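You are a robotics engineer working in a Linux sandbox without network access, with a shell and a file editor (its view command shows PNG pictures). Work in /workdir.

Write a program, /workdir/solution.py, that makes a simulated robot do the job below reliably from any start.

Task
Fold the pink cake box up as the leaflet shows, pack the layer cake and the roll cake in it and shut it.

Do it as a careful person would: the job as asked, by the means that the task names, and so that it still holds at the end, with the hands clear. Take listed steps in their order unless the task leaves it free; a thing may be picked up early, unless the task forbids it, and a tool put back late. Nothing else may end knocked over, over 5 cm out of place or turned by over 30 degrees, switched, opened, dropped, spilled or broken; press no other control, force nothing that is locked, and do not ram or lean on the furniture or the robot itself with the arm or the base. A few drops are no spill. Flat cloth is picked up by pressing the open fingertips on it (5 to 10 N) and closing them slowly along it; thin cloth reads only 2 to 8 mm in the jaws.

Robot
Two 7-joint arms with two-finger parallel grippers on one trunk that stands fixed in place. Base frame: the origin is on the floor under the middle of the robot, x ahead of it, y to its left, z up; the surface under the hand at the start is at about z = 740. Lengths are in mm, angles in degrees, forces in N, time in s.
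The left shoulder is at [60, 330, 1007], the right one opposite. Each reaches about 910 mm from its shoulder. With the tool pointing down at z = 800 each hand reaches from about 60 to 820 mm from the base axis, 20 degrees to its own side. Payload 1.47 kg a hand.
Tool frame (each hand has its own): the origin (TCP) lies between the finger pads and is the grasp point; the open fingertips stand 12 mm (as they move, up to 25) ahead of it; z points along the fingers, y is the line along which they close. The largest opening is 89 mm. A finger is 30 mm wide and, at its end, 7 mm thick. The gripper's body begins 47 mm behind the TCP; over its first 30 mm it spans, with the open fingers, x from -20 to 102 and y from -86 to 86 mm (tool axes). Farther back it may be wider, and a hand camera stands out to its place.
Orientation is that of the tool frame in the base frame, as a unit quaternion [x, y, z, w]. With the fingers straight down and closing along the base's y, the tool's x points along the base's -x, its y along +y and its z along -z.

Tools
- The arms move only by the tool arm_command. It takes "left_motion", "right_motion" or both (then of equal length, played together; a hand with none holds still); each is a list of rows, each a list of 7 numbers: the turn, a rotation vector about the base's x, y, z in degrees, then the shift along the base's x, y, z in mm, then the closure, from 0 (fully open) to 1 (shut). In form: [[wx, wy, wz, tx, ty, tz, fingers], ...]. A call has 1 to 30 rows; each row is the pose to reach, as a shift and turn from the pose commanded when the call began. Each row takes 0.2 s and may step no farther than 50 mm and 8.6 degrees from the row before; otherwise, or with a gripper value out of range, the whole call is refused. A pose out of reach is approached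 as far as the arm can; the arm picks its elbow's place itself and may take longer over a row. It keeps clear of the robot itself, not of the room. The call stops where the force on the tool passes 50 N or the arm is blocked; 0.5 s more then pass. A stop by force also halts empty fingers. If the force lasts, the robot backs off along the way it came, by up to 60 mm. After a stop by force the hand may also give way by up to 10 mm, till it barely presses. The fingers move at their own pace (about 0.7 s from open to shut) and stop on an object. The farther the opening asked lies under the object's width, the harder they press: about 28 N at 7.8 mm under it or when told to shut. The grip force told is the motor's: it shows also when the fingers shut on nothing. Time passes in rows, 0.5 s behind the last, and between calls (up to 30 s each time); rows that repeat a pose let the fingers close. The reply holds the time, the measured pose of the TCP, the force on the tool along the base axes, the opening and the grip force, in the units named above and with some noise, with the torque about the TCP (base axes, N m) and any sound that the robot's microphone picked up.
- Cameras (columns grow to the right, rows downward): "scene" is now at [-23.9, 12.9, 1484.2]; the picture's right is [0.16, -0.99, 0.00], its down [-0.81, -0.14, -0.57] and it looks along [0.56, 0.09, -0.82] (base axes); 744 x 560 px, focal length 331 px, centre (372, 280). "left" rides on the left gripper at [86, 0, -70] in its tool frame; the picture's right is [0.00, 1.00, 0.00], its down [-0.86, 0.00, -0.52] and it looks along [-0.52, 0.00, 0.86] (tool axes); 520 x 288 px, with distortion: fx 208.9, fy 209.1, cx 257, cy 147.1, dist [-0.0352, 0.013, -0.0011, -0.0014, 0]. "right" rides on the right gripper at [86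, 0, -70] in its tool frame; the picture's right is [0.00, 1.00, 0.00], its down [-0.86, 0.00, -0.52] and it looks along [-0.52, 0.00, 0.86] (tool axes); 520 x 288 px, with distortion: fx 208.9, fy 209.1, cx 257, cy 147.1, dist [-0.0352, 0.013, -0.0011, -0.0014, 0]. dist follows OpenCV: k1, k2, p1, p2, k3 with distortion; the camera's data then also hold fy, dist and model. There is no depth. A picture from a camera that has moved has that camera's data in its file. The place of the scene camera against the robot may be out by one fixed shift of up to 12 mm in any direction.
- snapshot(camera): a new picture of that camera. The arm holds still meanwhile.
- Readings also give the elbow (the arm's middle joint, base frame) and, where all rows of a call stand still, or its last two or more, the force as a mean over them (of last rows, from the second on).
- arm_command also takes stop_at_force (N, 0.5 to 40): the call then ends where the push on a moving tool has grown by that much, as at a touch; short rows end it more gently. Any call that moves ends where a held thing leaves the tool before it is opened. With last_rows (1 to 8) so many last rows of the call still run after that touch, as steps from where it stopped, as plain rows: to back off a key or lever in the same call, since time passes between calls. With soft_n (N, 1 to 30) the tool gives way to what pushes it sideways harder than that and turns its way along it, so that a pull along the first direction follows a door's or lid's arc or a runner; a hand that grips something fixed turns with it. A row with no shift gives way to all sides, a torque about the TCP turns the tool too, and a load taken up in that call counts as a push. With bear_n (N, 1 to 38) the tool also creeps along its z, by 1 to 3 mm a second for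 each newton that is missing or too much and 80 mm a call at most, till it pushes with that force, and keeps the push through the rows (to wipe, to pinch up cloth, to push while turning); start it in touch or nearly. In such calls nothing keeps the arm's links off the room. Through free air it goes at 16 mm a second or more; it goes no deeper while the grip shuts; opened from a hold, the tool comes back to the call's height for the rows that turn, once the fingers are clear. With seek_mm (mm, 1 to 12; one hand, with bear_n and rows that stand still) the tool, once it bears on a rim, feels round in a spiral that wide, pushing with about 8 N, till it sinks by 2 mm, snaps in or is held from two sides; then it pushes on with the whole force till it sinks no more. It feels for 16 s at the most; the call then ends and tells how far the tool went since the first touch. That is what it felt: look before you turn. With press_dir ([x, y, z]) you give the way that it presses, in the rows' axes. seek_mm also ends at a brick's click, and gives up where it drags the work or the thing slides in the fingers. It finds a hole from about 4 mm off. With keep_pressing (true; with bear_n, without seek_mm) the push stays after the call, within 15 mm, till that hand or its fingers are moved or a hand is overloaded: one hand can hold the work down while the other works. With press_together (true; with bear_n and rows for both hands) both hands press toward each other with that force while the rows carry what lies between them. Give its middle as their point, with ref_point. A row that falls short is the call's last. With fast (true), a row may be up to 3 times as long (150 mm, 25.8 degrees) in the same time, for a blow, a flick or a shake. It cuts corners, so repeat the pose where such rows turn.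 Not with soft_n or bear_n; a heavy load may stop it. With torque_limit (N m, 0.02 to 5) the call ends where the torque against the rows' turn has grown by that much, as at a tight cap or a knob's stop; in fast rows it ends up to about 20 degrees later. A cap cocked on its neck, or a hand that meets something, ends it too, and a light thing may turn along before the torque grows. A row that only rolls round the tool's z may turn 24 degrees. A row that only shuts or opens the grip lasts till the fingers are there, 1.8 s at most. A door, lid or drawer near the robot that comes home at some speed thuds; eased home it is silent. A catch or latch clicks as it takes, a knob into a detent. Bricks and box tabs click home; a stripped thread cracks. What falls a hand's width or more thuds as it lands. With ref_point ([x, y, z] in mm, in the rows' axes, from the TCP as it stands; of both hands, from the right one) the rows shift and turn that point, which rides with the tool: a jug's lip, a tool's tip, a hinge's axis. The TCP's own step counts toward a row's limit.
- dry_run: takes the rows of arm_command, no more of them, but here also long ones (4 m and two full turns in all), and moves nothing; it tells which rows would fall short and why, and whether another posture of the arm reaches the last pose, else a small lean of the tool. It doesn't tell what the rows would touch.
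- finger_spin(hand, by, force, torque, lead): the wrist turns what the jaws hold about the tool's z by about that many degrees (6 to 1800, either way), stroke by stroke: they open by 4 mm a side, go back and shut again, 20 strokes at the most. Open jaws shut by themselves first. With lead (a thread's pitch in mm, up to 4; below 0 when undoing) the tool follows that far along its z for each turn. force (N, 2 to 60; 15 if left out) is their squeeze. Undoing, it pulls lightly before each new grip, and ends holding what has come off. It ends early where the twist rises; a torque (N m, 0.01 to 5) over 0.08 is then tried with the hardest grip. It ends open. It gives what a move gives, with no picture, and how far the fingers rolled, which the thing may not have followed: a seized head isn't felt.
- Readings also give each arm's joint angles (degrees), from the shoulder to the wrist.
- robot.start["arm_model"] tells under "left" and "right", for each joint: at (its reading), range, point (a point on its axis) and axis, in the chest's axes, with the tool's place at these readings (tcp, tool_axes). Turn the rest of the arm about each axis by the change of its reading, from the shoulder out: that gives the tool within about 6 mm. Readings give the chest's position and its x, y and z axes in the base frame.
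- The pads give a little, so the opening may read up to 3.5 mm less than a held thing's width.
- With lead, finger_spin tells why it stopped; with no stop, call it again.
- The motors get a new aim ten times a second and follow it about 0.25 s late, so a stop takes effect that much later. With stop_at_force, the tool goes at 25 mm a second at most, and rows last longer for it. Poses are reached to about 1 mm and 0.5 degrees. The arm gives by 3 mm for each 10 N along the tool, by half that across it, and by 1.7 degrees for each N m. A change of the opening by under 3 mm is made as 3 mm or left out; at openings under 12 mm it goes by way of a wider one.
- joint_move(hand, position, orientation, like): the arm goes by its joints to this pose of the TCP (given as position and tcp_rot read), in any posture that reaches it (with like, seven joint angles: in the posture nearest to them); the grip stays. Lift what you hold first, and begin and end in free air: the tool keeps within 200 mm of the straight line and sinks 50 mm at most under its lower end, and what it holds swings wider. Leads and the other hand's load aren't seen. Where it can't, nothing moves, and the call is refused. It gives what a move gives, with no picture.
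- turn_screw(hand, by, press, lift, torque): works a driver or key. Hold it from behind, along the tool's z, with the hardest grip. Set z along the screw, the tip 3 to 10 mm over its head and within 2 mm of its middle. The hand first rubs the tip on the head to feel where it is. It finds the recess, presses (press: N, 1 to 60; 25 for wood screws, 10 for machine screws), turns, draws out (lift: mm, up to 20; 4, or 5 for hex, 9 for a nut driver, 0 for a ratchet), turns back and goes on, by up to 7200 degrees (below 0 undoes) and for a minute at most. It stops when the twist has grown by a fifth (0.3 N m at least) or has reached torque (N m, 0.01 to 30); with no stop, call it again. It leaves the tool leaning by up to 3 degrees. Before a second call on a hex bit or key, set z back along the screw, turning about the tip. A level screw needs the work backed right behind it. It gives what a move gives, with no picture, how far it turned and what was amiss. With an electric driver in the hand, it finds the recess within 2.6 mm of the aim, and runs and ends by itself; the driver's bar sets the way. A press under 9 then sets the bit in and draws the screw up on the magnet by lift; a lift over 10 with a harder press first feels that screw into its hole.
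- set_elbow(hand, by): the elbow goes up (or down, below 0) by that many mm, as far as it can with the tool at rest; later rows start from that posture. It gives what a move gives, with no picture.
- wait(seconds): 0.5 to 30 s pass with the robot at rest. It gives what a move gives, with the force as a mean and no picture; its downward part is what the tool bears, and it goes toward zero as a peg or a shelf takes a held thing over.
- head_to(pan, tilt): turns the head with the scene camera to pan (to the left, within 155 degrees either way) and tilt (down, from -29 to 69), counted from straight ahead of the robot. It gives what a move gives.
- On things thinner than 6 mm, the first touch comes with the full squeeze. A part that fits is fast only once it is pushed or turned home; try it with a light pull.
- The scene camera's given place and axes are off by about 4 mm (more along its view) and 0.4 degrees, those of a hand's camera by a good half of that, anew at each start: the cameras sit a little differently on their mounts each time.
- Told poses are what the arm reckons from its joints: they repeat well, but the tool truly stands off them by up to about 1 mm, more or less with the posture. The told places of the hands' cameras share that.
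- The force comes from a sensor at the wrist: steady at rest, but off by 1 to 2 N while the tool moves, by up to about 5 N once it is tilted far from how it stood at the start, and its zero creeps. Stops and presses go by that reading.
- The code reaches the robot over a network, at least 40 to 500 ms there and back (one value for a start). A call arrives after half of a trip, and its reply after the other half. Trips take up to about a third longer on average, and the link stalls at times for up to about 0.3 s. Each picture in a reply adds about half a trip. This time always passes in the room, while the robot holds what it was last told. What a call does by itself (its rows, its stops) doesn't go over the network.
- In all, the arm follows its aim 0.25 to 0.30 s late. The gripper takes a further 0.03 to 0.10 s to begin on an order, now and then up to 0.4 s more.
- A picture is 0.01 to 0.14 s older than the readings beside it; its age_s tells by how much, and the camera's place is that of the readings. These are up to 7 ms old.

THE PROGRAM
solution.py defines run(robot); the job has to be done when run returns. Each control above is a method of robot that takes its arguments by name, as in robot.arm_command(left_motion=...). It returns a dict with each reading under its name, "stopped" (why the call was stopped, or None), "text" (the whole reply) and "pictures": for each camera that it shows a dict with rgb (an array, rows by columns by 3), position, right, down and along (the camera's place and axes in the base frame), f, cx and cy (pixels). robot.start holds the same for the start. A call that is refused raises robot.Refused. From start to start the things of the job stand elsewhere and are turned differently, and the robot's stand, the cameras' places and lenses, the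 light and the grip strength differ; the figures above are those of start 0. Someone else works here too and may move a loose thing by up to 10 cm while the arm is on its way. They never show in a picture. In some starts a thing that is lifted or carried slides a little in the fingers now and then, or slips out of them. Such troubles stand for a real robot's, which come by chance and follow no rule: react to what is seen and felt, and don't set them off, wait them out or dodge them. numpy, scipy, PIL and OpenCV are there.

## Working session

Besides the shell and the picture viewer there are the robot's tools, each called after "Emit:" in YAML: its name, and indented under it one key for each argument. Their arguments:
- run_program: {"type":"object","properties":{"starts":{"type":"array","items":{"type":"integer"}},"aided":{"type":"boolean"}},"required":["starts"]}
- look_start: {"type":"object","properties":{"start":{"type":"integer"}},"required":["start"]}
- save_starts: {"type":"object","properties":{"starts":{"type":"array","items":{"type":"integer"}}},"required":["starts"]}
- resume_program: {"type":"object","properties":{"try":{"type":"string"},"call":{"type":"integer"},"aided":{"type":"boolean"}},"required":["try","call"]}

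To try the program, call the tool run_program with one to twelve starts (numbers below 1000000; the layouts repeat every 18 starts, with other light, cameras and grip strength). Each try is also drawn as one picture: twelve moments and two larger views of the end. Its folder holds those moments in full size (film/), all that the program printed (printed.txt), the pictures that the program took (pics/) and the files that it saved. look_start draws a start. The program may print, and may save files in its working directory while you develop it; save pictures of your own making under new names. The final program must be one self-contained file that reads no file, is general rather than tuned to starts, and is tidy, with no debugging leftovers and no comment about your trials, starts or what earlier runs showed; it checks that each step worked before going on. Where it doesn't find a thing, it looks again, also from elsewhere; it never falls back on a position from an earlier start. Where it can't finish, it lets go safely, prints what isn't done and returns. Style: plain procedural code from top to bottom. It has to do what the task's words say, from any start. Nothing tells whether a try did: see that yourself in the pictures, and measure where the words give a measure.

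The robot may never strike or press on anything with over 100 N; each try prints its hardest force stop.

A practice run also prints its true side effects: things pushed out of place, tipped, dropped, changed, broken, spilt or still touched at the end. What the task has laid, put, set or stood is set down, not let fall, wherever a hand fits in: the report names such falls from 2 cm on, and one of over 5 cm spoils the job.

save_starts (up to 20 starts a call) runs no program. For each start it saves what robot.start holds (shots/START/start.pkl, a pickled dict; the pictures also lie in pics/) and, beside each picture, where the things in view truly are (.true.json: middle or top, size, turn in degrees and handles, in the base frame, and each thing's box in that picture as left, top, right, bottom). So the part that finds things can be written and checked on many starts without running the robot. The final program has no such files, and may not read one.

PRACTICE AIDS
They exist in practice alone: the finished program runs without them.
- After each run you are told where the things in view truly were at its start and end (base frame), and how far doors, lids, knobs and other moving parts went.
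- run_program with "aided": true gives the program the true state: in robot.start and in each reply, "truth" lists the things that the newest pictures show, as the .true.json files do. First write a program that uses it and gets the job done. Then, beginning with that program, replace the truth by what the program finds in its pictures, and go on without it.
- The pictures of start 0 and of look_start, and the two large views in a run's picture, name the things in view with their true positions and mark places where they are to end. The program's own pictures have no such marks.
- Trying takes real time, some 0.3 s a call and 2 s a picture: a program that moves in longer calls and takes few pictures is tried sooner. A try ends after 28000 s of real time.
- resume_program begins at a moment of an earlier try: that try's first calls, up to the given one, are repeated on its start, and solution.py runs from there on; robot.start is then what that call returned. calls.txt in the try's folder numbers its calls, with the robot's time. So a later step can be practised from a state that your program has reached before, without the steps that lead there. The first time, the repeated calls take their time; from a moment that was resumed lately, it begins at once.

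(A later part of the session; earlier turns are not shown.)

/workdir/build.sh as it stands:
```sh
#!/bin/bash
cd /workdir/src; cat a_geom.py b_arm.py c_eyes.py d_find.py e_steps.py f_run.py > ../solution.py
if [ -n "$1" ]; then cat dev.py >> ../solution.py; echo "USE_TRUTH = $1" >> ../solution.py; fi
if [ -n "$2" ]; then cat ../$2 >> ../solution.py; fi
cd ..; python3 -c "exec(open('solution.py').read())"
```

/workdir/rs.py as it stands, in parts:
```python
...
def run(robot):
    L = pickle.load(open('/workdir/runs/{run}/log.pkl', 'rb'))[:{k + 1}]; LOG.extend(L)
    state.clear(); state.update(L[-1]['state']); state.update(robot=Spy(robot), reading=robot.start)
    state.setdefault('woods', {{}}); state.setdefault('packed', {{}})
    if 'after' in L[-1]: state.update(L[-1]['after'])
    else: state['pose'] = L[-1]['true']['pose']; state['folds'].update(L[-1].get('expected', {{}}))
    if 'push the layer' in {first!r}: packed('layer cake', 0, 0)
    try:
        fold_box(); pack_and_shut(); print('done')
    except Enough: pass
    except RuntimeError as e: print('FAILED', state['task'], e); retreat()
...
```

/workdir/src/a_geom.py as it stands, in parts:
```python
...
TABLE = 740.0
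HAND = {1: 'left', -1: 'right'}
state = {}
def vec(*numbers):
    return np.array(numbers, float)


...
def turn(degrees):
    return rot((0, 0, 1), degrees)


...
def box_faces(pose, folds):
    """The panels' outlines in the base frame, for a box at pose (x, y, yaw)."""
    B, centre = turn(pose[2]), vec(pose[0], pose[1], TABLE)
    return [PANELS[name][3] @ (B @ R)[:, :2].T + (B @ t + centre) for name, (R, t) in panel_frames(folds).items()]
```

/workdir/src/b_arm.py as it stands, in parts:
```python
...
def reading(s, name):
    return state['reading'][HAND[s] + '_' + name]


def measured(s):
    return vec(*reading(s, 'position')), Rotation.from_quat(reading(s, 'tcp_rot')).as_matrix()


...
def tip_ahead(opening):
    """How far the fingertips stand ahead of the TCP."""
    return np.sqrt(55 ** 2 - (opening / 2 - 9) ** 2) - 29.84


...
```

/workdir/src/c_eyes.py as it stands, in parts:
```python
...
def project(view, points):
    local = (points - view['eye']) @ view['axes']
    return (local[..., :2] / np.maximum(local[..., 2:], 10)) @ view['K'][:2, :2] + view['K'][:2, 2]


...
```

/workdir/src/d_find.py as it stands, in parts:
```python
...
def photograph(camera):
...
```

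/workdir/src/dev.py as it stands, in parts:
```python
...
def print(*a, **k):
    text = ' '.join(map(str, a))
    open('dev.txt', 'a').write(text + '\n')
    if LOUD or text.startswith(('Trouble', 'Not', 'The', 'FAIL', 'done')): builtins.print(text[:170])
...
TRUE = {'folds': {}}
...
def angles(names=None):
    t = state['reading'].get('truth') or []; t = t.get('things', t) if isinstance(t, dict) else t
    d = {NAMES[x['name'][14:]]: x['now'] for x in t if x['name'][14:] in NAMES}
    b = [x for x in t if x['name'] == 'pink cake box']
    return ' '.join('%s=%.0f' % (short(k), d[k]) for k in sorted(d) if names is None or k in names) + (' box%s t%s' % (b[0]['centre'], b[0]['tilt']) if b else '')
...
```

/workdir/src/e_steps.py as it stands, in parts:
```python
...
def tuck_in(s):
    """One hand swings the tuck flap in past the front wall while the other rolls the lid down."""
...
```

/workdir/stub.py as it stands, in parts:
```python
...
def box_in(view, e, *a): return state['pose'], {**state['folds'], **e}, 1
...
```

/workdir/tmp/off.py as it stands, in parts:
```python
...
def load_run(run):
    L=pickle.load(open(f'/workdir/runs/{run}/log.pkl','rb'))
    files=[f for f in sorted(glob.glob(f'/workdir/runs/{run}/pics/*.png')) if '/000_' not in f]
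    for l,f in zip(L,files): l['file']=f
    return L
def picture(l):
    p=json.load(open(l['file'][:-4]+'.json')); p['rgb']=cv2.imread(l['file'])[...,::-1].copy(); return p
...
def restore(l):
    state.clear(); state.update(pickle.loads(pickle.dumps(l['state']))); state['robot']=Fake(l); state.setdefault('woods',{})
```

```bash
cd /workdir && python3 stub.py 0 -c 2>&1 | tail -30; for n in 10 15 16; do echo == $n; cat runs/083_start$n/dev.txt | grep -v "^        " | cut -c1-200; done
```

```text
[403.  80.] [303.   0.] [410.   0.] [450.  54.] The box is folded, packed and shut.
666.6000000000008 []
   ('fold the right ears', 'roll cake', 'cake') 8 627 right [ 511. -152.  776.]
   ('fold the right ears', 'roll cake', 'board') 17 627 right [ 511. -152.  776.]
== 10
   9 find the things [459. -34.  26.] err [-12.3   7.9   0.2] 
     survey [0.1 1.4 0.1] edge 299.5 corr [ 8.8 -5.2  5.5 -0.1]
  31 measure the blank [459. -34.  26.] err [0.1 1.4 0.1] 
      scene layer [ 636.  352.  752. -112.] err [-2.5 -2.5  0.  -0.9]
      scene roll  [ 673. -283.  752.   68.] err [-5.   4.8  0.  -0.5]
  52 drag the blank to  [411. -37.  27.] err [-0.3  1.4  0.5] 
 101 raise the front wa [412. -36.  27.] err [-0.6  1.3  0.1] front=86/83
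 143 lift the lid [298. -13.  -1.] err [-0.1  1.   0.4] back=nan/34 lid=nan/-2
 159 move the box off t [420.  -2.   0.] err [-0.9  1.4 -0.3] back=nan/34
 213 raise the back wal [419.  -3.   0.] err [-1.2  2.2 -0.1] back=nan/80 lid=nan/1
 252 fold the left ears [420.  -2.   0.] err [-1.4  0.9 -0.1] LFE=94/92 LBE=90/90 back=nan/62 front=nan/68
      front ear by hand 92
 291 fold the right ear [421.  -2.   0.] err [-0.9  1.2  0.2] RFE=94/92 RBE=93/91 back=nan/62 front=nan/68
      front ear by hand 92
 309 straighten the fro [420.  -2.   0.] err [-0.9  1.2 -0.4] front=nan/87 back=nan/62
 384 fold the left wall [420.  -1.  -1.] err [-1.5  0.2  0.8] LO=90/89 LT=75/90 LI=104/90 LFE=90/90 LBE=90/90 back=nan/90
 450 fold the right wal [421.  -1.   0.] err [-2.3  1.4 -0.6] RO=90/88 RT=89/90 RI=90/90 RFE=90/90 RBE=90/90 back=nan/89
 466 move the box back [450.  -1.   0.] err [-3.6  0.8 -0.1] back=nan/89
 497 fold the tuck flap [446.  -2.   0.] err [-3.1  1.8 -0.6] tuck=47/49 back=nan/88 lid=nan/2
 529 fold the left wing [442.  -2.  -1.] err [-1.5  0.9  0.2] LW=93/93 back=nan/87 lid=nan/-2
 564 fold the right win [440.  -3.  -1.] err [-2.9  1.5  0.4] RW=98/98 back=nan/84 lid=nan/2
      scene layer [ 636.  352.  752. -112.] err [-2.5 -2.5  0.  -0.9]
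      left layer [ 636.  352.  752. -112.] err [-2.4 -3.6  4.8  0.2]
      left layer [ 636.  352.  752. -112.] err [-2.2 -3.4  2.6  0.3]
      grip 2.9 at 36.4/35.3 tips 21.0 (shut 18)
      left layer [379. 219. 782. -90.] err [ 0.6 -3.4  0.2 -1.1]
 609 pack the layer cak [440.  -3.  -1.] err [-2.8  1.9  0.5] 
      scene layer [426.   2. 742. -90.] err [ 0.2  1.9  0.  -3.5]
 636 push the layer cak [438.  -1.   1.] err [-2.4  1.6 -0.4] 
      scene layer [479.   5. 742. -89.] err [ 0.6  1.6  0.  -2.6]
      scene roll  [ 673. -283.  752.   68.] err [-4.   4.4  0.   2. ]
      right roll  [ 673. -283.  752.   68.] err [-2.   2.4  6.8  0.4]
      right roll  [ 673. -283.  752.   68.] err [-1.9  2.   4.8  0.3]
   [stop] pack the roll cake stopped in row 5 (right hand): the held thing left the tool; the commanded pose is now the measured one
      grip 2.3 at 34.3/34.0 tips 25.0 (shut 22)
      right roll  [ 378. -216.  782.   91.] err [-2.2 -4.   0.1  0. ]
   [stop] pack the roll cake stopped in row 5 (right hand): the held thing left the tool; the commanded pose is now the measured one
 685 pack the roll cake [438.  -1.   1.] err [-3.6  1.6 -0.4] 
      scene roll  [417.   5. 741.  90.] err [ 2.9  0.6  1.  -0.9]
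 744 shut the lid [438.  -1.   1.] err [-5.5  1.6 -0.7] lid=56/85 tuck=42/90 back=nan/88
 751 shut the lid [438.  -1.   1.] err [-5.5  1.4 -0.7] 
   side view: lid 58.8 False true 56.5 42.5 91.3
 811 shut the lid [438.  -1.   1.] err [-7.   3.6 -1.1] lid=56/85 tuck=43/80 back=nan/90
 818 shut the lid [432.   1.   0.] err [-0.8  1.6 -0.1] 
   side view: lid 56.8 False true 56.5 43.2 91.3
   [short] shut the lid arm_command ['right hand out of reach, approached as far as the arm can: row 7 (row 7: the arm would meet the other arm; short by 25.0 mm and 0.0 degrees)'] [[323.0, 3.0, 912.0
Trouble while trying to shut the lid: a hand fell short of its pose
 849 shut the lid [429.   1.  -1.] err [-2.9  1.2  0.4] lid=nan/85 tuck=nan/90 back=nan/88
 856 shut the lid [429.   1.  -1.] err [-2.7  1.2  0.4] 
   side view: lid 58.9 False true 56.6 42.2 91.3
 918 shut the lid [427.   2.  -1.] err [-2.2  1.4 -0.1] lid=56/85 tuck=44/90 back=nan/89
 925 shut the lid [427.   2.  -1.] err [-2.2  0.6  0.5] 
   side view: lid 57.8 False true 56.5 43.7 91.3
 987 shut the lid [422.   2.  -1.] err [-1.9  1.8  0.6] lid=57/85 tuck=43/90 back=nan/88
 994 shut the lid [422.   2.  -1.] err [-1.7  1.8  0.7] 
   side view: lid 58.5 False true 56.6 43.1 91.3
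Not done: could not shut the lid (it did not work in 5 tries); the steps after it are left undone.
== 15
   8 find the things [395. -30.  11.] err [ 7.8 -8.2  0.5] 
     survey [0.8 1.9 0.2] edge 250.0 corr [-8.  11.8  2.8 -0.2]
  30 measure the blank [395. -30.  11.] err [0.8 1.9 0.2] 
      scene layer [528. 333. 752.  39.] err [-3.2 -3.1  0.  -0.5]
      scene roll  [ 599. -320.  752.   43.] err [ 2.   1.5  0.  -1.9]
  52 drag the blank to  [357. -31.  12.] err [0.5 1.1 0. ] 
 100 raise the front wa [358. -30.  12.] err [ 0.8  1.4 -0.4] front=nan/83
 141 lift the lid [246. -19.   0.] err [0.  1.9 0.1] back=nan/34 lid=nan/-2
 157 move the box off t [357.  -7.   1.] err [ 0.6  3.2 -0.6] back=nan/32
 213 raise the back wal [357.  -7.   1.] err [ 0.2  3.4 -0.4] back=nan/81 lid=nan/1
 253 fold the left ears [357.  -7.   1.] err [ 0.6  2.7 -0.2] LFE=92/92 LBE=91/90 back=nan/61 front=nan/66
      front ear by hand 92
 293 fold the right ear [357.  -7.   1.] err [ 1.1  2.8 -0.4] RFE=95/92 RBE=93/92 back=nan/63 front=nan/65
      front ear by hand 92
 309 straighten the fro [359.  -8.   0.] err [-0.1  2.6  0. ] front=nan/87 back=nan/63
 386 fold the left wall [359.  -5.   0.] err [-0.1  2.4  0.2] LO=51/53 LT=54/29 LI=59/80 LFE=90/90 LBE=89/90 back=nan/80
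 467 fold the left wall [359.  -3.   0.] err [-0.5  2.1  0.4] LO=90/89 LT=73/90 LI=106/90 LFE=90/90 LBE=90/90 back=nan/92
 533 fold the right wal [359.   0.   0.] err [-0.5  2.9 -0.2] RO=90/89 RT=89/90 RI=91/90 RFE=90/90 RBE=90/90 back=nan/91
 550 move the box back [448.  -3.   0.] err [-1.2  3.  -0.6] back=nan/90
 582 fold the tuck flap [446.  -4.  -1.] err [-1.8  3.2  0.1] tuck=nan/49 back=nan/88 lid=nan/3
 615 fold the left wing [442.  -4.  -1.] err [-0.4  2.4 -0.6] LW=72/70 back=nan/84 lid=nan/8
 651 fold the left wing [440.  -5.  -2.] err [-0.7  2.8  0. ] LW=92/90 back=nan/84 lid=nan/1
 685 fold the right win [439.  -6.  -2.] err [ 0.3  2.6 -0.3] RW=101/97 back=nan/84 lid=nan/2
      scene layer [528. 333. 752.  39.] err [-4.  -3.   0.   0.4]
      left layer [528. 333. 752.  39.] err [2.  2.9 2.5 0.8]
      left layer [528. 333. 752.  39.] err [2.9 2.5 1.2 0.8]
      grip 3.3 at 36.4/35.3 tips 20.9 (shut 23)
      left layer [389. 219. 782. -92.] err [ 0.6 -3.7  0.6 -2. ]
 731 pack the layer cak [439.  -6.  -2.] err [0.  2.8 0.2] 
      scene layer [430.   1. 742. -92.] err [ 3.   4.5  0.  -2.8]
 756 push the layer cak [442.  -6.  -3.] err [ 0.   2.4 -0.4] 
      scene layer [483.  -4. 742. -93.] err [ 1.   2.4  0.  -1.9]
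      scene roll  [ 599. -320.  752.   43.] err [ 2.   1.5  0.  -1.9]
      right roll  [ 599. -320.  752.   43.] err [2.9 1.5 1.8 0.1]
      right roll  [ 599. -320.  752.   43.] err [ 3.   1.1  2.2 -0.2]
      grip 3.4 at 36.0/36.0 tips 25.1 (shut 23)
      right roll  [ 368. -217.  776.   87.] err [ 2.4 -0.4  5.9  1.3]
 800 pack the roll cake [442.  -6.  -3.] err [-0.2  2.6 -0.5] 
      scene roll  [421.  -2. 741.  87.] err [ 5.9  2.6  1.  -2. ]
 859 shut the lid [442.  -6.  -3.] err [ 1.6  2.2 -0.6] lid=56/85 tuck=42/90 back=nan/90
 866 shut the lid [442.  -6.  -3.] err [ 1.2  1.8 -0.9] 
   side view: lid 56.6 False true 56.5 41.8 91.3
 929 shut the lid [442.  -6.  -3.] err [-2.5  2.2 -0.8] lid=56/85 tuck=43/90 back=nan/90
 935 shut the lid [442.  -6.  -3.] err [-2.5  2.2 -0.8] 
   side view: lid 57.4 False true 56.5 42.8 91.3
 999 shut the lid [442.  -6.  -3.] err [-6.8  3.1 -1.2] lid=56/85 tuck=42/90 back=nan/90
1005 shut the lid [442.  -6.  -3.] err [-6.8  2.9 -1.1] 
   side view: lid 57.5 False true 56.5 41.5 91.3
   [short] shut the lid arm_command ['left hand out of reach, approached as far as the arm can: row 7 (row 7: the arm would meet the other arm; short by 23.0 mm and 0.0 degrees)'] [[330.0, 5.0, 913.0]
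Trouble while trying to shut the lid: a hand fell short of its pose
1038 shut the lid [442.  -6.  -3.] err [-9.4  3.3 -1.2] lid=nan/85 tuck=nan/90 back=nan/90
1046 shut the lid [442.  -6.  -3.] err [-9.4  3.1 -1.2] 
   side view: lid 56.8 False true 56.6 40.0 91.3
1110 shut the lid [442.  -6.  -3.] err [-13.6   4.1  -0.7] lid=56/85 tuck=42/90 back=nan/90
1117 shut the lid [442.  -6.  -3.] err [-13.6   3.7  -1.1] 
   side view: lid 89.4 False true 56.5 42.2 91.3
Not done: could not shut the lid (it did not work in 5 tries); the steps after it are left undone.
== 16
   9 find the things [539.  96.  32.] err [-2.6  7.5  0.3] 
     survey [0.1 1.1 0.2] edge 347.0 corr [ 2.5 -5.1 -0.5 -0.1]
  31 measure the blank [539.  96.  32.] err [0.1 1.2 0.2] 
      scene layer [681. 433. 752. -65.] err [-3.  -1.5  0.  -1. ]
      scene roll  [ 705. -133.  752.   30.] err [-2.1  4.9  0.  -0.9]
  55 drag the blank to  [467.  94.  30.] err [ 1.2  1.9 -0.2] 
  69 drag the blank to  [453.  93.  30.] err [1.7 1.4 0.1] 
 115 raise the front wa [453.  94.  29.] err [0.2 0.8 0.4] front=87/83
 155 lift the lid [349.   0.  -1.] err [0.8 0.8 0.8] back=nan/34 lid=nan/-0
 170 move the box off t [421.   0.   0.] err [ 0.7  2.2 -0.1] back=nan/32
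 223 raise the back wal [420.   0.   0.] err [1.3 2.2 0.1] back=nan/81 lid=nan/1
 261 fold the left ears [421.   0.   0.] err [ 2.3  3.1 -0.1] LFE=92/92 LBE=91/90 back=nan/63 front=nan/60
      front ear by hand 92
 302 fold the right ear [422.   0.   0.] err [2.1 2.7 0.1] RFE=92/92 RBE=97/94 back=nan/63 front=nan/60
      front ear by hand 54
 340 fold the right ear [422.   0.   0.] err [ 2.4  2.7 -0.1] RFE=94/92 RBE=100/94 back=nan/63 front=nan/60
      front ear by hand 53
 379 fold the right ear [422.   0.   0.] err [2.6 2.9 0.1] RFE=94/92 RBE=101/92 back=nan/62 front=nan/60
      front ear by hand 54
Not done: could not fold the right ears (it did not work in 3 tries); the steps after it are left undone.
```

```bash
cd /workdir && ls runs/083_start16/pics | head -50; cat mos.py; cat tmp/off.py
```

```text
000_left.json
000_left.png
000_right.json
000_right.png
000_scene.json
000_scene.png
005_scene.json
005_scene.png
008_left.json
008_left.png
011_left.json
011_left.png
013_scene.json
013_scene.png
015_scene.json
015_scene.png
019_scene.json
019_scene.png
020_scene.json
020_scene.png
030_scene.json
030_scene.png
040_scene.json
040_scene.png
057_scene.json
057_scene.png
076_scene.json
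076_scene.png
084_scene.json
084_scene.png
097_scene.json
097_scene.png
114_scene.json
114_scene.png
115_left.json
115_left.png
132_scene.json
132_scene.png
133_right.json
133_right.png
150_scene.json
150_scene.png
151_right.json
151_right.png
168_scene.json
168_scene.png
169_right.json
169_right.png
import sys,cv2,numpy as np,glob
# mos.py run idx...   (idx = number in the order of pictures taken by the program)
run=sys.argv[1]; ims=[]
files=[f for f in sorted(glob.glob(f'runs/{run}/pics/*.png')) if '/000_' not in f]
for k in sys.argv[2:]:
    f=files[int(k)]; im=cv2.imread(f)
    if 'scene' in f: im=cv2.resize(im[130:400,192:552],(520,390),interpolation=cv2.INTER_CUBIC)
    else: im=np.vstack([im,np.zeros((102,520,3),np.uint8)])
    cv2.putText(im,k+' '+f[-14:-4],(5,18),0,0.5,(0,255,255),1); ims.append(im)
n=3 if len(ims)>4 else 2
while len(ims)%n: ims.append(np.zeros_like(ims[0]))
cv2.imwrite('tmp/m.png',np.vstack([np.hstack(ims[i:i+n]) for i in range(0,len(ims),n)]))
import pickle,json,glob,sys,time
exec(open('/workdir/solution.py').read().split('# ---- practice')[0])
np.set_printoptions(precision=1, suppress=True, linewidth=200)
def load_run(run):
    L=pickle.load(open(f'/workdir/runs/{run}/log.pkl','rb'))
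    files=[f for f in sorted(glob.glob(f'/workdir/runs/{run}/pics/*.png')) if '/000_' not in f]
    for l,f in zip(L,files): l['file']=f
    return L
def picture(l):
    p=json.load(open(l['file'][:-4]+'.json')); p['rgb']=cv2.imread(l['file'])[...,::-1].copy(); return p
class Fake:
    Refused=KeyError
    def __init__(s,l): s.l=l
    def snapshot(s,camera): return dict(pictures={camera:picture(s.l)})
def restore(l):
    state.clear(); state.update(pickle.loads(pickle.dumps(l['state']))); state['robot']=Fake(l); state.setdefault('woods',{})
```

```bash
cd /workdir && cat > tmp/e1.py <<'E'
exec(open('/workdir/tmp/off.py').read())
ims=[]
for run in ['083_start16','083_start10','083_start15']:
  L=load_run(run)
  for l in L:
    if 'ears' in l['task'] and l['camera']!='scene':
        restore(l); s=1 if l['camera']=='left' else -1
        view=photograph(l['camera']); nm=HAND[s]+' front ear'
        im=cv2.undistort(picture(l)['rgb'],view['K'],vec(*picture(l)['dist']))[...,::-1].copy()
        im=cv2.resize(im,None,fx=2,fy=2)
        pose,folds,filled=box_in(view,{nm:92},16,0)
        print(run,l['camera'],pose,folds,filled)
        for f in box_faces(pose,folds): cv2.polylines(im,[np.int32(project(view,f)*2)],True,(0,255,0),1)
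        ims.append(im[:400,200:900])
cv2.imwrite('tmp/m.png',np.vstack([np.hstack(ims[:2]),np.hstack(ims[4:6])]))
E
python3 tmp/e1.py
```

```text
083_start16 left [427.1   1.9   1.5] {'front': np.float64(60.5), 'back': np.float64(63.0), 'lid': np.float64(1.0), 'left front ear': np.float64(92.0), 'left back ear': np.float64(90.0)} 0.6846742710707413
083_start16 right [426.7  -1.4  -2.4] {'front': np.float64(60.5), 'back': np.float64(63.0), 'lid': np.float64(1.0), 'left front ear': np.float64(92.0), 'left back ear': np.float64(90.0), 'right front ear': np.float64(53.5), 'right back ear': np.float64(94.0)} 0.6486624686456144
083_start16 right [427.2  -1.1  -2.6] {'front': np.float64(60.0), 'back': np.float64(63.0), 'lid': np.float64(1.0), 'left front ear': np.float64(92.0), 'left back ear': np.float64(90.0), 'right front ear': np.float64(53.0), 'right back ear': np.float64(93.5)} 0.5919024208782876
083_start16 right [426.1  -1.6  -2.4] {'front': np.float64(60.0), 'back': np.float64(62.5), 'lid': np.float64(1.0), 'left front ear': np.float64(92.0), 'left back ear': np.float64(90.0), 'right front ear': np.float64(54.5), 'right back ear': np.float64(92.5)} 0.5613287882204671
083_start10 left [422.4  -2.1   0. ] {'front': np.float64(68.0), 'back': np.float64(61.5), 'lid': np.float64(1.0), 'left front ear': np.float64(92.0), 'left back ear': np.float64(90.0)} 0.9109252281710736
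083_start10 right [421.6   1.   -0.1] {'front': np.float64(68.0), 'back': np.float64(62.0), 'lid': np.float64(1.0), 'left front ear': np.float64(92.0), 'left back ear': np.float64(90.0), 'right front ear': np.float64(92.0), 'right back ear': np.float64(91.0)} 0.6584574149954109
083_start15 left [362.   -5.1   1.5] {'front': np.float64(65.5), 'back': np.float64(61.0), 'lid': np.float64(1.0), 'left front ear': np.float64(92.0), 'left back ear': np.float64(90.5)} 0.8909340516979155
083_start15 right [364.8  -6.5  -1.1] {'front': np.float64(65.0), 'back': np.float64(63.0), 'lid': np.float64(1.0), 'left front ear': np.float64(92.0), 'left back ear': np.float64(90.5), 'right front ear': np.float64(92.0), 'right back ear': np.float64(92.5)} 0.7567795910917845
```

View /workdir/tmp/m.png

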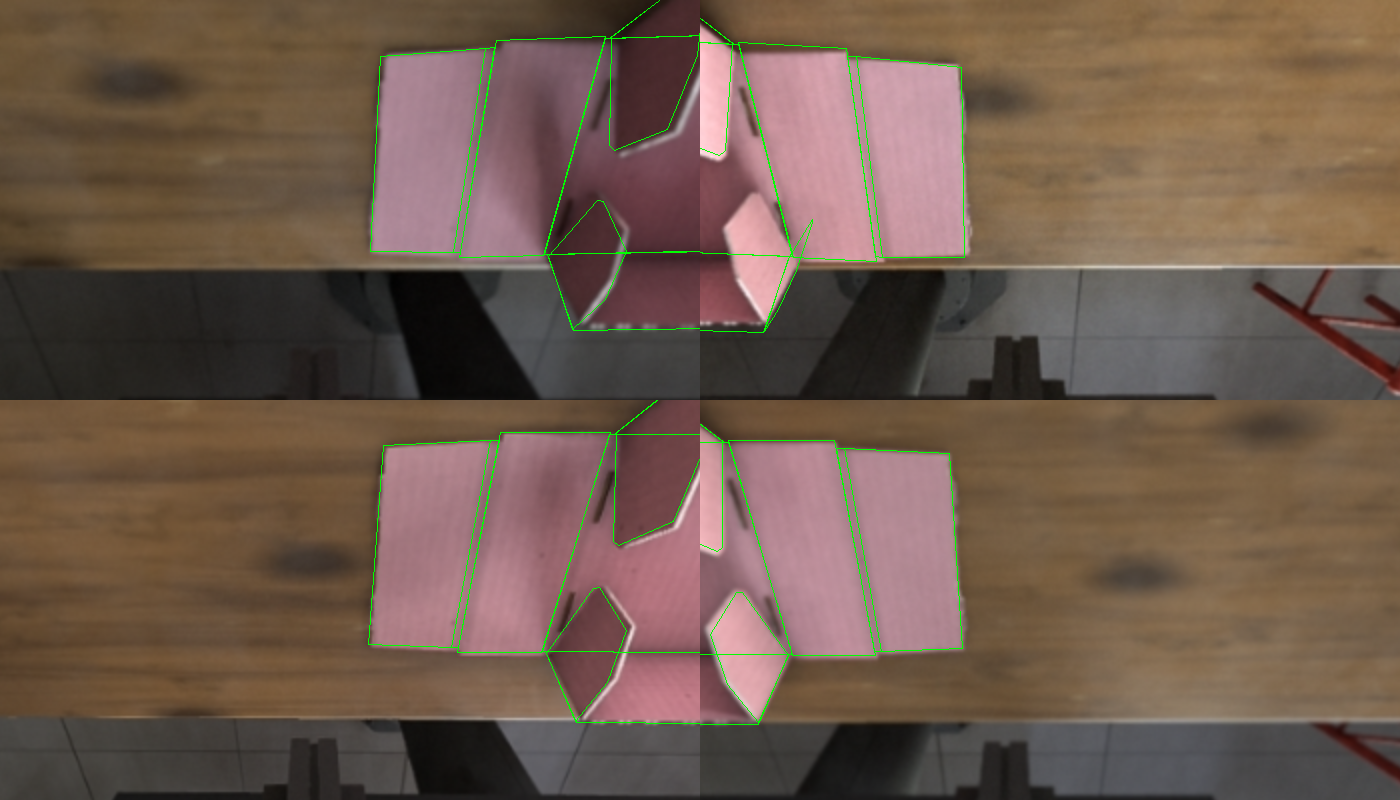

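```bash
cd /workdir && cat > tmp/e2.py <<'E'
exec(open('/workdir/tmp/off.py').read())
for run in ['083_start10','083_start15','083_start9']:
  L=load_run(run); print(run)
  for l in L:
    f=l['true']['folds']
    if 'left outer' in f and f['left outer']>30: print(int(l['time']),l['task'][:20],l['camera'],[f.get('left '+k) for k in ('outer','top','inner','wing','front ear','back ear')],[f.get('right '+k) for k in ('outer','top','inner','wing')],f.get('lid'),f.get('front'),f.get('back'))
E
python3 tmp/e2.py; ls runs/083_start10; python3 mos.py 083_start10 -1 -2 -3 -4
```

```text
083_start10
384 fold the left wall scene [89.6, 74.9, 104.2, -1.3, 89.6, 89.6] [-0.0, 0.7, 0.4, 0.1] None None None
450 fold the right wall scene [89.6, 80.7, 98.6, -1.2, 89.6, 89.6] [89.5, 88.8, 90.5, 0.1] None None None
466 move the box back scene [89.6, 81.5, 97.8, -1.2, 89.6, 89.6] [89.5, 88.8, 90.5, 0.1] None None None
497 fold the tuck flap scene [89.6, 82.2, 97.1, -1.2, 89.6, 89.6] [89.5, 88.8, 90.5, 0.1] None None None
529 fold the left wing scene [89.6, 82.3, 96.9, 92.7, 89.6, 89.5] [89.5, 88.8, 90.4, 0.1] None None None
564 fold the right wing scene [89.6, 82.6, 96.6, 92.7, 89.6, 89.5] [89.5, 88.9, 90.4, 98.5] None None None
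570 pack the layer cake scene [89.6, 82.6, 96.6, 92.7, 89.6, None] [89.5, 88.9, 90.4, 98.5] None None None
575 pack the layer cake left [89.6, 82.6, 96.6, 92.7, 89.6, None] [None, 88.9, None, 98.5] -0.9 None 86.7
577 pack the layer cake left [89.6, 82.6, 96.6, 92.7, 89.6, None] [None, 88.9, None, 98.5] -0.9 None 86.7
591 pack the layer cake scene [89.6, 82.6, 96.6, 92.7, 89.6, None] [None, None, 90.4, None] -0.9 89.1 86.7
591 pack the layer cake left [89.6, 82.6, 96.6, 92.7, 89.6, None] [None, None, 90.4, None] -0.9 89.1 86.7
609 pack the layer cake scene [89.6, 82.6, 96.6, 92.7, 89.6, None] [89.5, 88.9, 90.4, 98.5] None None None
609 pack the layer cake scene [89.6, 82.6, 96.6, 92.7, 89.6, None] [89.5, 88.9, 90.4, 98.5] None None None
636 push the layer cake  scene [89.5, 83.0, 96.2, 92.6, 89.5, None] [89.5, 88.9, 90.4, 98.5] None None None
636 push the layer cake  scene [89.5, 83.0, 96.2, 92.6, 89.5, None] [89.5, 88.9, 90.4, 98.5] None None None
641 pack the roll cake scene [89.5, 83.0, 96.2, 92.6, 89.5, None] [89.5, 88.9, 90.4, 98.5] None None None
748 shut the lid left [89.0, 75.3, None, 92.9, None, None] [None, 89.0, None, None] 56.5 91.3 None
751 shut the lid scene [89.0, 75.3, None, 92.9, None, None] [None, 89.0, None, None] 56.5 91.3 None
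811 shut the lid scene [89.0, 76.6, None, 92.9, None, None] [None, 89.0, None, None] 56.5 91.3 None
815 shut the lid left [89.0, 76.6, None, 92.9, None, None] [None, 89.0, None, None] 56.5 91.3 None
818 shut the lid scene [89.0, 76.6, None, 92.9, None, None] [None, 89.0, None, None] 56.5 91.3 None
849 shut the lid scene [89.0, 76.6, None, 92.9, None, None] [None, 89.0, None, None] None None None
853 shut the lid left [89.0, 76.6, None, 92.9, None, None] [None, 89.0, None, None] 56.6 91.3 None
856 shut the lid scene [89.0, 76.6, None, 92.9, None, None] [None, 89.0, None, None] 56.6 91.3 None
918 shut the lid scene [89.0, 77.5, None, 92.9, None, None] [None, 89.0, None, None] 56.5 91.3 None
922 shut the lid left [89.0, 77.5, None, 92.9, None, None] [None, 89.0, None, None] 56.5 91.3 None
925 shut the lid scene [89.0, 77.5, None, 92.9, None, None] [None, 89.0, None, None] 56.5 91.3 None
987 shut the lid scene [89.0, 77.5, None, 93.0, None, None] [None, 89.0, None, None] 56.6 91.3 None
991 shut the lid left [89.0, 77.5, None, 93.0, None, None] [None, 89.0, None, None] 56.6 91.3 None
994 shut the lid scene [89.0, 77.5, None, 93.0, None, None] [None, 89.0, None, None] 56.6 91.3 None
083_start15
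386 fold the left wall scene [51.0, 54.5, 58.8, -1.4, 89.6, 89.4] [0.0, 0.2, 0.2, 0.1] None None None
467 fold the left wall scene [89.7, 73.1, 105.7, -1.2, 89.6, 89.6] [0.0, 0.4, 0.3, 0.1] None None None
533 fold the right wall scene [89.6, 78.8, 100.4, -1.1, 89.6, 89.6] [89.5, 88.6, 90.7, 0.0] None None None
550 move the box back scene [89.6, 79.7, 99.5, -1.1, 89.6, None] [89.5, 88.6, 90.7, 0.0] None None None
582 fold the tuck flap scene [89.6, 80.3, 98.9, -1.1, 89.6, None] [89.5, 88.6, 90.7, 0.0] None None None
615 fold the left wing scene [89.6, 80.4, 98.8, 71.5, 89.6, None] [89.5, 88.6, 90.6, 0.0] None None None
651 fold the left wing scene [89.6, 80.5, 98.7, 92.4, 89.6, None] [89.5, 88.6, 90.6, 0.0] None None None
685 fold the right wing scene [89.6, 80.8, 98.4, 92.4, 89.6, None] [89.5, 88.7, 90.6, 100.7] None None None
691 pack the layer cake scene [89.6, 80.8, None, 92.4, 89.6, None] [89.5, 88.7, 90.6, 100.7] None None None
694 pack the layer cake left [89.6, 80.8, 98.4, 92.4, 89.6, 89.5] [None, None, None, None] -1.3 89.8 86.9
696 pack the layer cake left [89.6, 80.8, 98.4, 92.4, 89.6, None] [None, None, None, 100.7] -1.3 89.8 86.9
713 pack the layer cake scene [89.6, 80.8, 98.4, 92.4, 89.6, None] [None, None, 90.6, None] -1.3 89.8 86.9
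713 pack the layer cake left [89.6, 80.8, 98.4, 92.4, 89.6, None] [None, None, 90.6, None] -1.3 89.8 86.9
731 pack the layer cake scene [89.6, 80.8, 98.4, 92.4, 89.6, None] [89.5, 88.7, 90.6, 100.7] None None None
731 pack the layer cake scene [89.6, 80.8, 98.4, 92.4, 89.6, None] [89.5, 88.7, 90.6, 100.7] None None None
756 push the layer cake  scene [89.6, 81.0, 98.2, 92.4, 89.6, None] [89.5, 88.7, 90.6, 100.7] None None None
756 push the layer cake  scene [89.6, 81.0, 98.2, 92.4, 89.6, None] [89.5, 88.7, 90.6, 100.7] None None None
761 pack the roll cake scene [89.6, 81.0, None, 92.4, 89.6, None] [89.5, 88.7, 90.6, 100.7] None None None
864 shut the lid left [89.6, 81.2, None, 92.3, None, None] [None, 88.8, None, None] 56.5 91.3 None
866 shut the lid scene [89.6, 81.2, None, 92.3, None, None] [None, 88.8, None, None] 56.5 91.3 None
929 shut the lid scene [89.6, 81.3, None, 92.3, None, None] [None, 88.8, None, None] 56.5 91.3 None
933 shut the lid left [89.6, 81.3, None, 92.3, None, None] [None, 88.8, None, None] 56.5 91.3 None
935 shut the lid scene [89.6, 81.3, None, 92.3, None, None] [None, 88.8, None, None] 56.5 91.3 None
999 shut the lid scene [89.6, 81.3, None, 92.3, None, None] [None, 88.8, None, None] 56.5 91.3 None
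1003 shut the lid left [89.6, 81.3, None, 92.3, None, None] [89.6, 88.8, None, None] 56.5 91.3 None
1005 shut the lid scene [89.6, 81.3, None, 92.3, None, None] [89.6, 88.8, None, None] 56.5 91.3 None
1038 shut the lid scene [89.6, 81.3, None, 92.3, None, None] [89.6, 88.8, None, None] None None None
1043 shut the lid left [89.6, 81.3, None, 92.3, None, None] [89.6, 88.8, None, None] 56.6 91.3 None
1046 shut the lid scene [89.6, 81.3, None, 92.3, None, None] [89.6, 88.8, None, None] 56.6 91.3 None
1110 shut the lid scene [89.6, 81.4, None, 92.2, None, None] [89.6, 88.8, None, None] 56.5 91.3 None
1114 shut the lid left [89.6, 81.4, None, 92.2, None, None] [None, 88.8, None, None] 56.5 91.3 None
1117 shut the lid scene [89.6, 81.4, None, 92.2, None, None] [None, 88.8, None, None] 56.5 91.3 None
083_start9
352 fold the left wall scene [89.5, 88.6, 90.7, -1.3, 89.5, 89.6] [0.7, 0.5, 0.3, 0.2] None None None
415 fold the right wall scene [89.6, 88.9, 91.6, -1.3, 89.6, 89.6] [89.5, 88.5, 90.8, 0.2] None None None
430 move the box back scene [89.6, 88.8, 91.5, -1.2, 89.6, 89.6] [89.5, 88.5, 90.8, 0.2] None None None
459 fold the tuck flap scene [89.6, 88.7, 91.4, -1.2, 89.6, 89.6] [89.5, 88.5, 90.8, 0.2] None None None
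490 fold the left wing scene [89.6, 88.6, 91.3, 97.5, 89.6, 89.6] [89.5, 88.5, 90.7, 0.2] None None None
522 fold the right wing scene [89.5, 88.5, 91.1, 97.5, 89.6, 89.6] [89.5, 88.6, 90.7, 97.8] None None None
527 pack the layer cake scene [89.5, 88.5, 91.1, 97.5, 89.6, None] [89.5, 88.6, 90.7, 97.8] None None None
531 pack the layer cake left [89.5, 88.5, 91.1, 97.5, 89.6, None] [None, None, None, 97.8] -1.0 89.5 89.1
532 pack the layer cake left [89.5, 88.5, 91.1, 97.5, 89.6, None] [None, None, None, 97.8] -1.0 89.5 89.1
544 pack the layer cake scene [89.5, 88.5, 91.1, 97.5, 89.6, None] [None, None, 90.7, None] -1.0 89.5 89.1
544 pack the layer cake left [89.5, 88.5, 91.1, 97.5, 89.6, None] [None, None, 90.7, None] -1.0 89.5 89.1
560 pack the layer cake scene [89.5, 88.5, 91.1, 97.5, 89.6, None] [89.5, 88.6, 90.7, None] None None None
560 pack the layer cake scene [89.5, 88.5, 91.1, 97.5, 89.6, None] [89.5, 88.6, 90.7, 97.8] None None None
585 push the layer cake  scene [89.5, 88.4, 91.0, 97.5, 89.6, None] [89.5, 88.7, 90.6, 97.8] None None None
585 push the layer cake  scene [89.5, 88.4, 91.0, 97.5, 89.6, None] [89.5, 88.7, 90.6, 97.8] None None None
591 pack the roll cake scene [89.5, 88.4, 91.0, 97.5, 89.6, None] [89.5, 88.7, 90.6, 97.8] None None None
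696 shut the lid left [89.5, 88.4, 90.9, None, None, None] [None, 88.8, 90.5, None] 90.7 89.2 91.2
699 shut the lid scene [89.5, 88.4, 90.9, None, None, None] [None, 88.8, 90.5, None] 90.7 89.2 91.2
calls.txt
dev.txt
film
film.png
log.pkl
pics
printed.txt
solution.py
```

View /workdir/tmp/m.png

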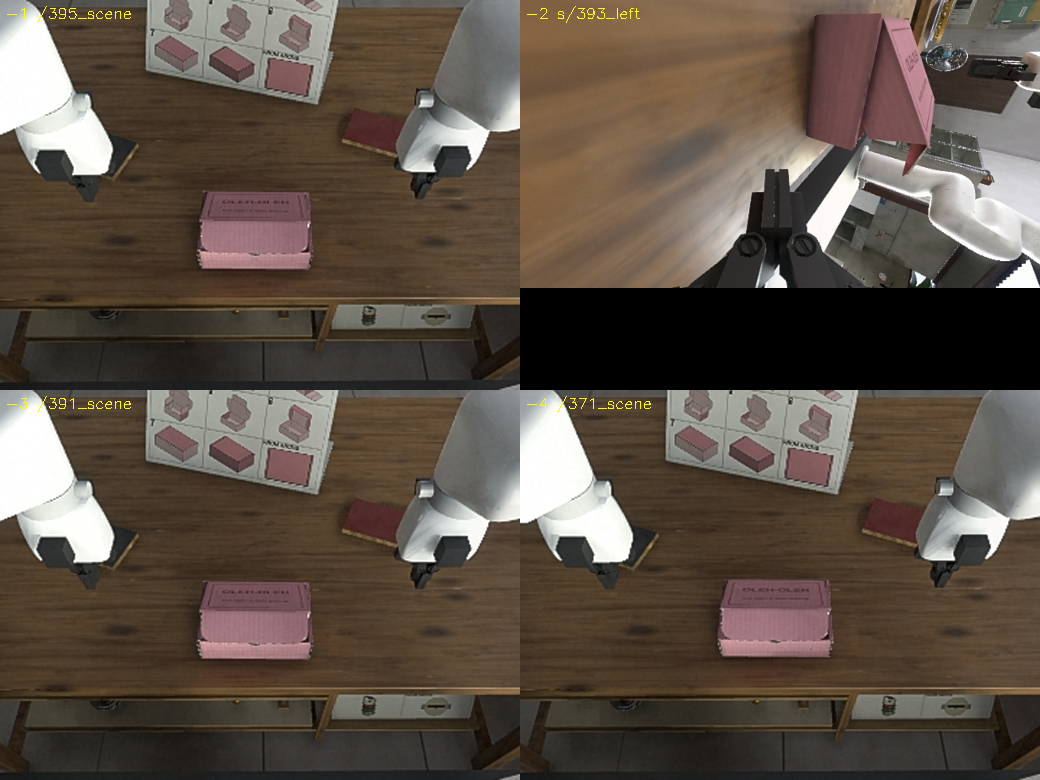

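```bash
cd /workdir && for d in runs/083_start*; do echo $d $(grep -E "fold the (left|right) w" $d/dev.txt | grep -v Trouble | grep -oE "(L|R)(T|W)=[0-9]+" | tr '\n' ' ') $(grep "side view" $d/dev.txt | head -1); done; ls runs | tr '\n' ' ' | cut -c1-1500
```

```text
runs/083_start0 LT=89 RT=89 LW=100 RW=99 side view: lid 92.8 True true 90.8 None 89.3
runs/083_start10 LT=75 RT=89 LW=93 RW=98 side view: lid 58.8 False true 56.5 42.5 91.3
runs/083_start11 LT=89 RT=88 LW=100 RW=96 side view: lid 80.4 False true 74.2 100.2 89.4
runs/083_start12 LT=89 RT=89 LW=98 RW=98 side view: lid 95.4 True true 91.0 None 89.4
runs/083_start13 LT=89 RT=88 LW=73 LW=95 RW=101 side view: lid 92.6 True true 90.8 None 89.3
runs/083_start14 LT=89 RT=88 LW=97 RW=100 side view: lid 91.5 True true 90.6 None 89.1
runs/083_start15 LT=54 LT=73 RT=89 LW=72 LW=92 RW=101 side view: lid 56.6 False true 56.5 41.8 91.3
runs/083_start16
runs/083_start3 LT=90 RT=88 RW=97 side view: lid 92.4 True true 90.9 None 89.3
runs/083_start6 LT=90 RT=88 LW=98 RW=99 side view: lid 92.6 True true 90.8 None 89.3
runs/083_start7 LT=89 RT=89 LW=97 RW=99 side view: lid 90.8 True true 90.7 None 89.2
runs/083_start9 LT=89 RT=88 LW=98 RW=98 side view: lid 88.1 True true 90.7 None 89.2
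002_start1 003_start1 004_start1 005_start1 006_start1 007_start1 008_start1 009_start1 010_start1 011_start1 012_start1 013_start1 014_start1 014_start13 014_start2 014_start7 015_start13 015_start2 015_start7 016_start2 017_start2 018_start2 019_start1 019_start9 020_start1 020_start9 021_start1 022_start1 023_start1 024_start1 025_start1 026_start1 027_start1 028_start1 029_start1 030_start1 031_start1 032_start1 033_start1 034_start1 035_start1 036_start1 037_start1 038_start1 039_start1 040_start1 041_start1 042_start1 044_start1 044_start7 044_start9 045_start1 045_start7 045_start9 046_start1 046_start7 046_start9 047_start2 047_start7 047_start9 048_start1 049_start15 049_start2 049_start4 049_start9 050_start9 051_start9 052_start9 053_start9 054_start9 055_start9 056_start4 057_start9 058_start9 059_start9 060_start9 061_start9 062_start9 063_start2 064_start11 064_start13 064_start2 064_start4 065_start4 066_start4 067_start4 068_start4 069_start4 070_start0 070_start1 070_start3 070_start4 070_start5 071_start1 072_start19 072_start4 072_start5 072_start8 073_start4 074_start4 075_start2 076_start0 076_start1 076_start2 076_start4 076_start5 076_start8 077_start8 078_start8 079_start8 080_start8 081_start8 082_start8 083_start0 083_start10 083_start11 083_start12 083_start13 083_start14 083_start15 083_start16 083_start3 083_start6 083_start7 083_start9 084_start11 084_start4 084_start6 085_start4 085_start7 086_start1 086_start4 086_start7 087_start1 087_start7 0
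```

```bash
cd /workdir && cat > x1.py <<'E'
_path = path
def path(s, poses, **k):
    if state['task'] != 'shut the lid' or len(poses) < 4: 
        r = _path(s, poses, **k); print(HAND[s], np.round(poses[-1][0]), np.round(reading(s, 'force')), angles(['lid', 'tuck', 'front', 'back', 'left wing', 'right wing', 'left top', 'left inner'])); return r
    for i in range(0, len(poses), 4):
        r = _path(s, poses[i:i+4], **k); print(HAND[s], np.round(poses[i:i+4][-1][0]), np.round(reading(s, 'force')), angles(['lid', 'tuck', 'front', 'back', 'left wing', 'right wing', 'left top', 'left inner']))
    return r
def shut_lid():
    s = 1 if state['pose'][1] < 0 else -1
    print(state['pose'], TRUE.get('pose'))
    photograph('scene')
    tuck_in(s)
    raise Enough
E
python3 rs.py 083_start10 'shut the lid' '' x1.py
```

```text
call 248 t 685.0 after pack the roll cake
```

Emit:
resume_program:
  try: "083_start10"
  call: 248
  aided: true

```text
start 10: the program ran to its end; ended at 730 s after 19 calls; force stops 0; side effects: none; picture: runs/109_start10/film.png
truly, at the start (base frame, mm): pink cake box middle [459.0, -34.0, 741.0], turned -64.0 degrees; layer cake middle [636.0, 352.0, 769.0], turned -112.0 degrees; pink cake box inside top [463.0, -32.0, 742.0], turned -64.0 degrees; roll cake middle [673.0, -283.0, 769.0], turned 68.0 degrees; pink cake box left inner wall middle [377.0, 134.0, 741.0], turned to 0.0 degrees (shut 90.0, open 0.0); pink cake box left wall top middle [391.0, 107.0, 741.0], turned to 0.0 degrees (shut 90.0, open 0.0); pink cake box left back ear middle [488.0, 115.0, 741.0], turned to 0.0 degrees (shut 90.0, open 0.0); pink cake box left outer wall middle [404.0, 78.0, 741.0], turned to 0.0 degrees (shut 90.0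, open 0.0); pink cake box left lid wing middle [579.0, 146.0, 741.0], turned to 0.0 degrees (shut 90.0, open 0.0); pink cake box left front ear middle [324.0, 36.0, 741.0], turned to -0.0 degrees (shut 90.0, open 0.0); pink cake box back wall middle [542.0, 6.0, 741.0], turned to -0.0 degrees (shut 90.0, open 0.0); pink cake box lid middle [624.0, 46.0, 741.0], turned to 0.0 degrees (shut 90.0, open 0.0); pink cake box front wall middle [376.0, -74.0, 741.0], turned to 0.0 degrees (shut 90.0, open 0.0); black work board middle [636.0, 352.0, 746.0], turned -112.0 degrees; pink cake box tuck flap middle [704.0, 85.0, 741.0], turned to -0.0 degrees (shut 90.0, open 0.0); pink cake box right back ear middle [594.0, -104.0, 741.0], turned to 0.0 degrees (shut 90.0, open 0.0)
truly, at the end (base frame, mm): pink cake box middle [441.0, 1.0, 741.0], turned -89.0 degrees; layer cake middle [480.0, 8.0, 759.0], turned -90.0 degrees; pink cake box inside top [445.0, 2.0, 742.0], turned -89.0 degrees; roll cake middle [418.0, 8.0, 759.0], turned 89.0 degrees; pink cake box right wall top middle [441.0, -92.0, 799.0], turned to 88.9 degrees (shut 90.0, open 0.0); pink cake box lid middle [440.0, 1.0, 797.0], turned to 90.6 degrees (shut 90.0, open 0.0); pink cake box right back ear middle [476.0, -92.0, 768.0], turned to 89.6 degrees (shut 90.0, open 0.0); pink cake box right lid wing middle [439.0, -83.0, 775.0], turned to 98.4 degrees (shut 90.0, open 0.0); pink cake box right inner wall middle [441.0, -89.0, 770.0], turned to 90.3 degrees (shut 90.0, open 0.0); pink cake box back wall middle [503.0, 2.0, 770.0], turned to 91.3 degrees (shut 90.0, open 0.0); pink cake box right outer wall middle [441.0, -95.0, 770.0], turned to 89.6 degrees (shut 90.0, open 0.0); pink cake box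 right front ear middle [406.0, -93.0, 769.0], turned to 89.6 degrees (shut 90.0, open 0.0); pink cake box left wall top middle [440.0, 95.0, 799.0], turned to 83.2 degrees (shut 90.0, open 0.0); pink cake box tuck flap middle [379.0, 1.0, 769.0], turned to 89.0 degrees (shut 90.0, open 0.0); pink cake box front wall middle [377.0, 1.0, 770.0], turned to 89.0 degrees (shut 90.0, open 0.0); pink cake box left outer wall middle [440.0, 97.0, 770.0], turned to 89.6 degrees (shut 90.0, open 0.0)
truly, parts that move: pink cake box left inner wall turns from 90 (shut) to 0 (open) degrees: 0 at the start, -10.2 to 107.3 on the way, 96.1 at the end; pink cake box left wall top turns from 90 (shut) to 0 (open) degrees: 0 at the start, -12.4 to 102.5 on the way, 83.2 at the end; pink cake box left back ear turns from 90 (shut) to 0 (open) degrees: 0 at the start, -1.2 to 160 on the way, 89.6 at the end; pink cake box left outer wall turns from 90 (shut) to 0 (open) degrees: 0 at the start, -0.8 to 90.4 on the way, 89.6 at the end; pink cake box left lid wing turns from 90 (shut) to 0 (open) degrees: 0 at the start, -2.8 to 155.4 on the way, 92.6 at the end; pink cake box left front ear turns from 90 (shut) to 0 (open) degrees: -0 at the start, -13.9 to 165 on the way, 89.6 at the end; pink cake box back wall turns from 90 (shut) to 0 (open) degrees: -0 at the start, -1.7 to 91.7 on the way, 91.3 at the end; pink cake box lid turns from 90 (shut) to 0 (open) degrees: 0 at the start, -5.6 to 90.6 on the way, 90.6 at the end
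[438.  -1.   1.] None
left [-73   0  32] [-0.  0.  0.] back=87 front=87 LI=96 LT=83 box[438.0, -1.0, 741.0] t0
right [130.   0.  42.] [ 0.  0. -1.] back=87 front=87 LI=96 LT=83 LW=93 lid=-1 RW=98 box[438.0, -1.0, 741.0] t0
right [82.  0. 47.] [4. 2. 1.] back=91 front=91 LW=93 lid=58 RW=98 tuck=38 box[431.0, 1.0, 741.0] t0
left [-63.   0. 157.] [-0. -0. -0.] back=91 LI=96 LT=83 LW=93 lid=59 RW=98 tuck=36 box[431.0, 1.0, 741.0] t0
left [-74.   0. 139.] [-1.  0. -0.] back=91 front=91 LI=96 LT=83 LW=93 lid=59 RW=98 tuck=36 box[431.0, 1.0, 741.0] t0
left [-74.   0. 128.] [-0.  0.  0.] back=91 front=91 LI=96 LT=83 LW=93 lid=59 RW=98 tuck=36 box[431.0, 1.0, 741.0] t0
left [-72.   0. 116.] [-1. -0.  1.] back=91 front=91 LI=96 LT=83 LW=93 lid=59 RW=98 tuck=50 box[431.0, 1.0, 741.0] t0
left [-65.   0. 106.] [-2.  0.  1.] back=91 front=91 LI=96 LT=83 LW=93 lid=61 RW=98 tuck=71 box[434.0, 1.0, 741.0] t0
left [-57.   0.  99.] [-4.  0.  2.] back=91 front=91 LT=83 LW=93 lid=63 RW=98 tuck=82 box[439.0, 2.0, 741.0] t0
left [-50.   0.  96.] [-7.  0.  3.] back=91 front=91 LT=83 LW=93 lid=64 RW=98 tuck=103 box[440.0, 1.0, 741.0] t0
left [-135    0   60] [-0. -0. -0.] back=91 front=90 LT=83 LW=93 lid=83 RW=98 tuck=96 box[441.0, 1.0, 741.0] t0
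right [86.  0. 57.] [ 3. -1.  3.] back=91 front=89 LT=83 LW=93 lid=91 RW=98 tuck=89 box[441.0, 1.0, 741.0] t0
right [ 60 -60 170] [ 0.  1. -0.] back=91 front=89 LW=93 lid=91 RW=98 tuck=89 box[441.0, 1.0, 741.0] t0
left [-140    0  230] [-0. -0.  0.] back=91 front=89 LT=83 LW=93 lid=91 RW=98 tuck=89 box[441.0, 1.0, 741.0] t0
```

```bash
cd /workdir && python3 - <<'E'
s=open('rs.py').read()
s=s.replace("    else: state['pose'] = L[-1]['true']['pose']; state['folds'].update(L[-1].get('expected', {{}}))\n","")
open('rs.py','w').write(s)
E
cat > x1.py <<'E'
_play = play
def play(paths, **k):
    r = _play(paths, **k); s = list(paths)[-1]
    p, R = measured(s); tip = (p + R[:, 2] * tip_ahead(0) - (*state['pose'][:2], TABLE)) @ turn(state['pose'][2])
    print(HAND[s], tip.round(), np.round(reading(s, 'force')), angles(['lid', 'tuck', 'front', 'back'])); return r
def shut_lid():
    s = 1 if state['pose'][1] < 0 else -1
    print(state['pose'], TRUE.get('pose'))
    tuck_in(s)
    raise Enough
E
python3 rs.py 083_start10 'shut the lid' '' x1.py; sed -n 245,275p runs/083_start10/calls.txt | cut -c1-220
```

```text
call 248 t 685.0 after pack the roll cake
245 678.8 s arm_command
246 681.0 s arm_command
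247 685.0 s arm_command
248 685.2 s snapshot
249 685.9 s snapshot
250 689.1 s joint_move
251 692.0 s arm_command
252 696.6 s arm_command
253 700.6 s arm_command
254 702.8 s arm_command
255 709.0 s arm_command
256 713.4 s arm_command
257 714.6 s arm_command
258 716.3 s arm_command
259 717.5 s arm_command
260 719.7 s arm_command
261 721.5 s arm_command
262 723.8 s joint_move
263 725.8 s arm_command
264 728.9 s arm_command
265 739.6 s wait
266 741.0 s arm_command
267 744.2 s arm_command
268 744.5 s snapshot
269 748.5 s arm_command
270 748.7 s snapshot
271 751.1 s arm_command
272 752.3 s snapshot
273 755.0 s joint_move
274 758.0 s arm_command
275 762.6 s arm_command
```

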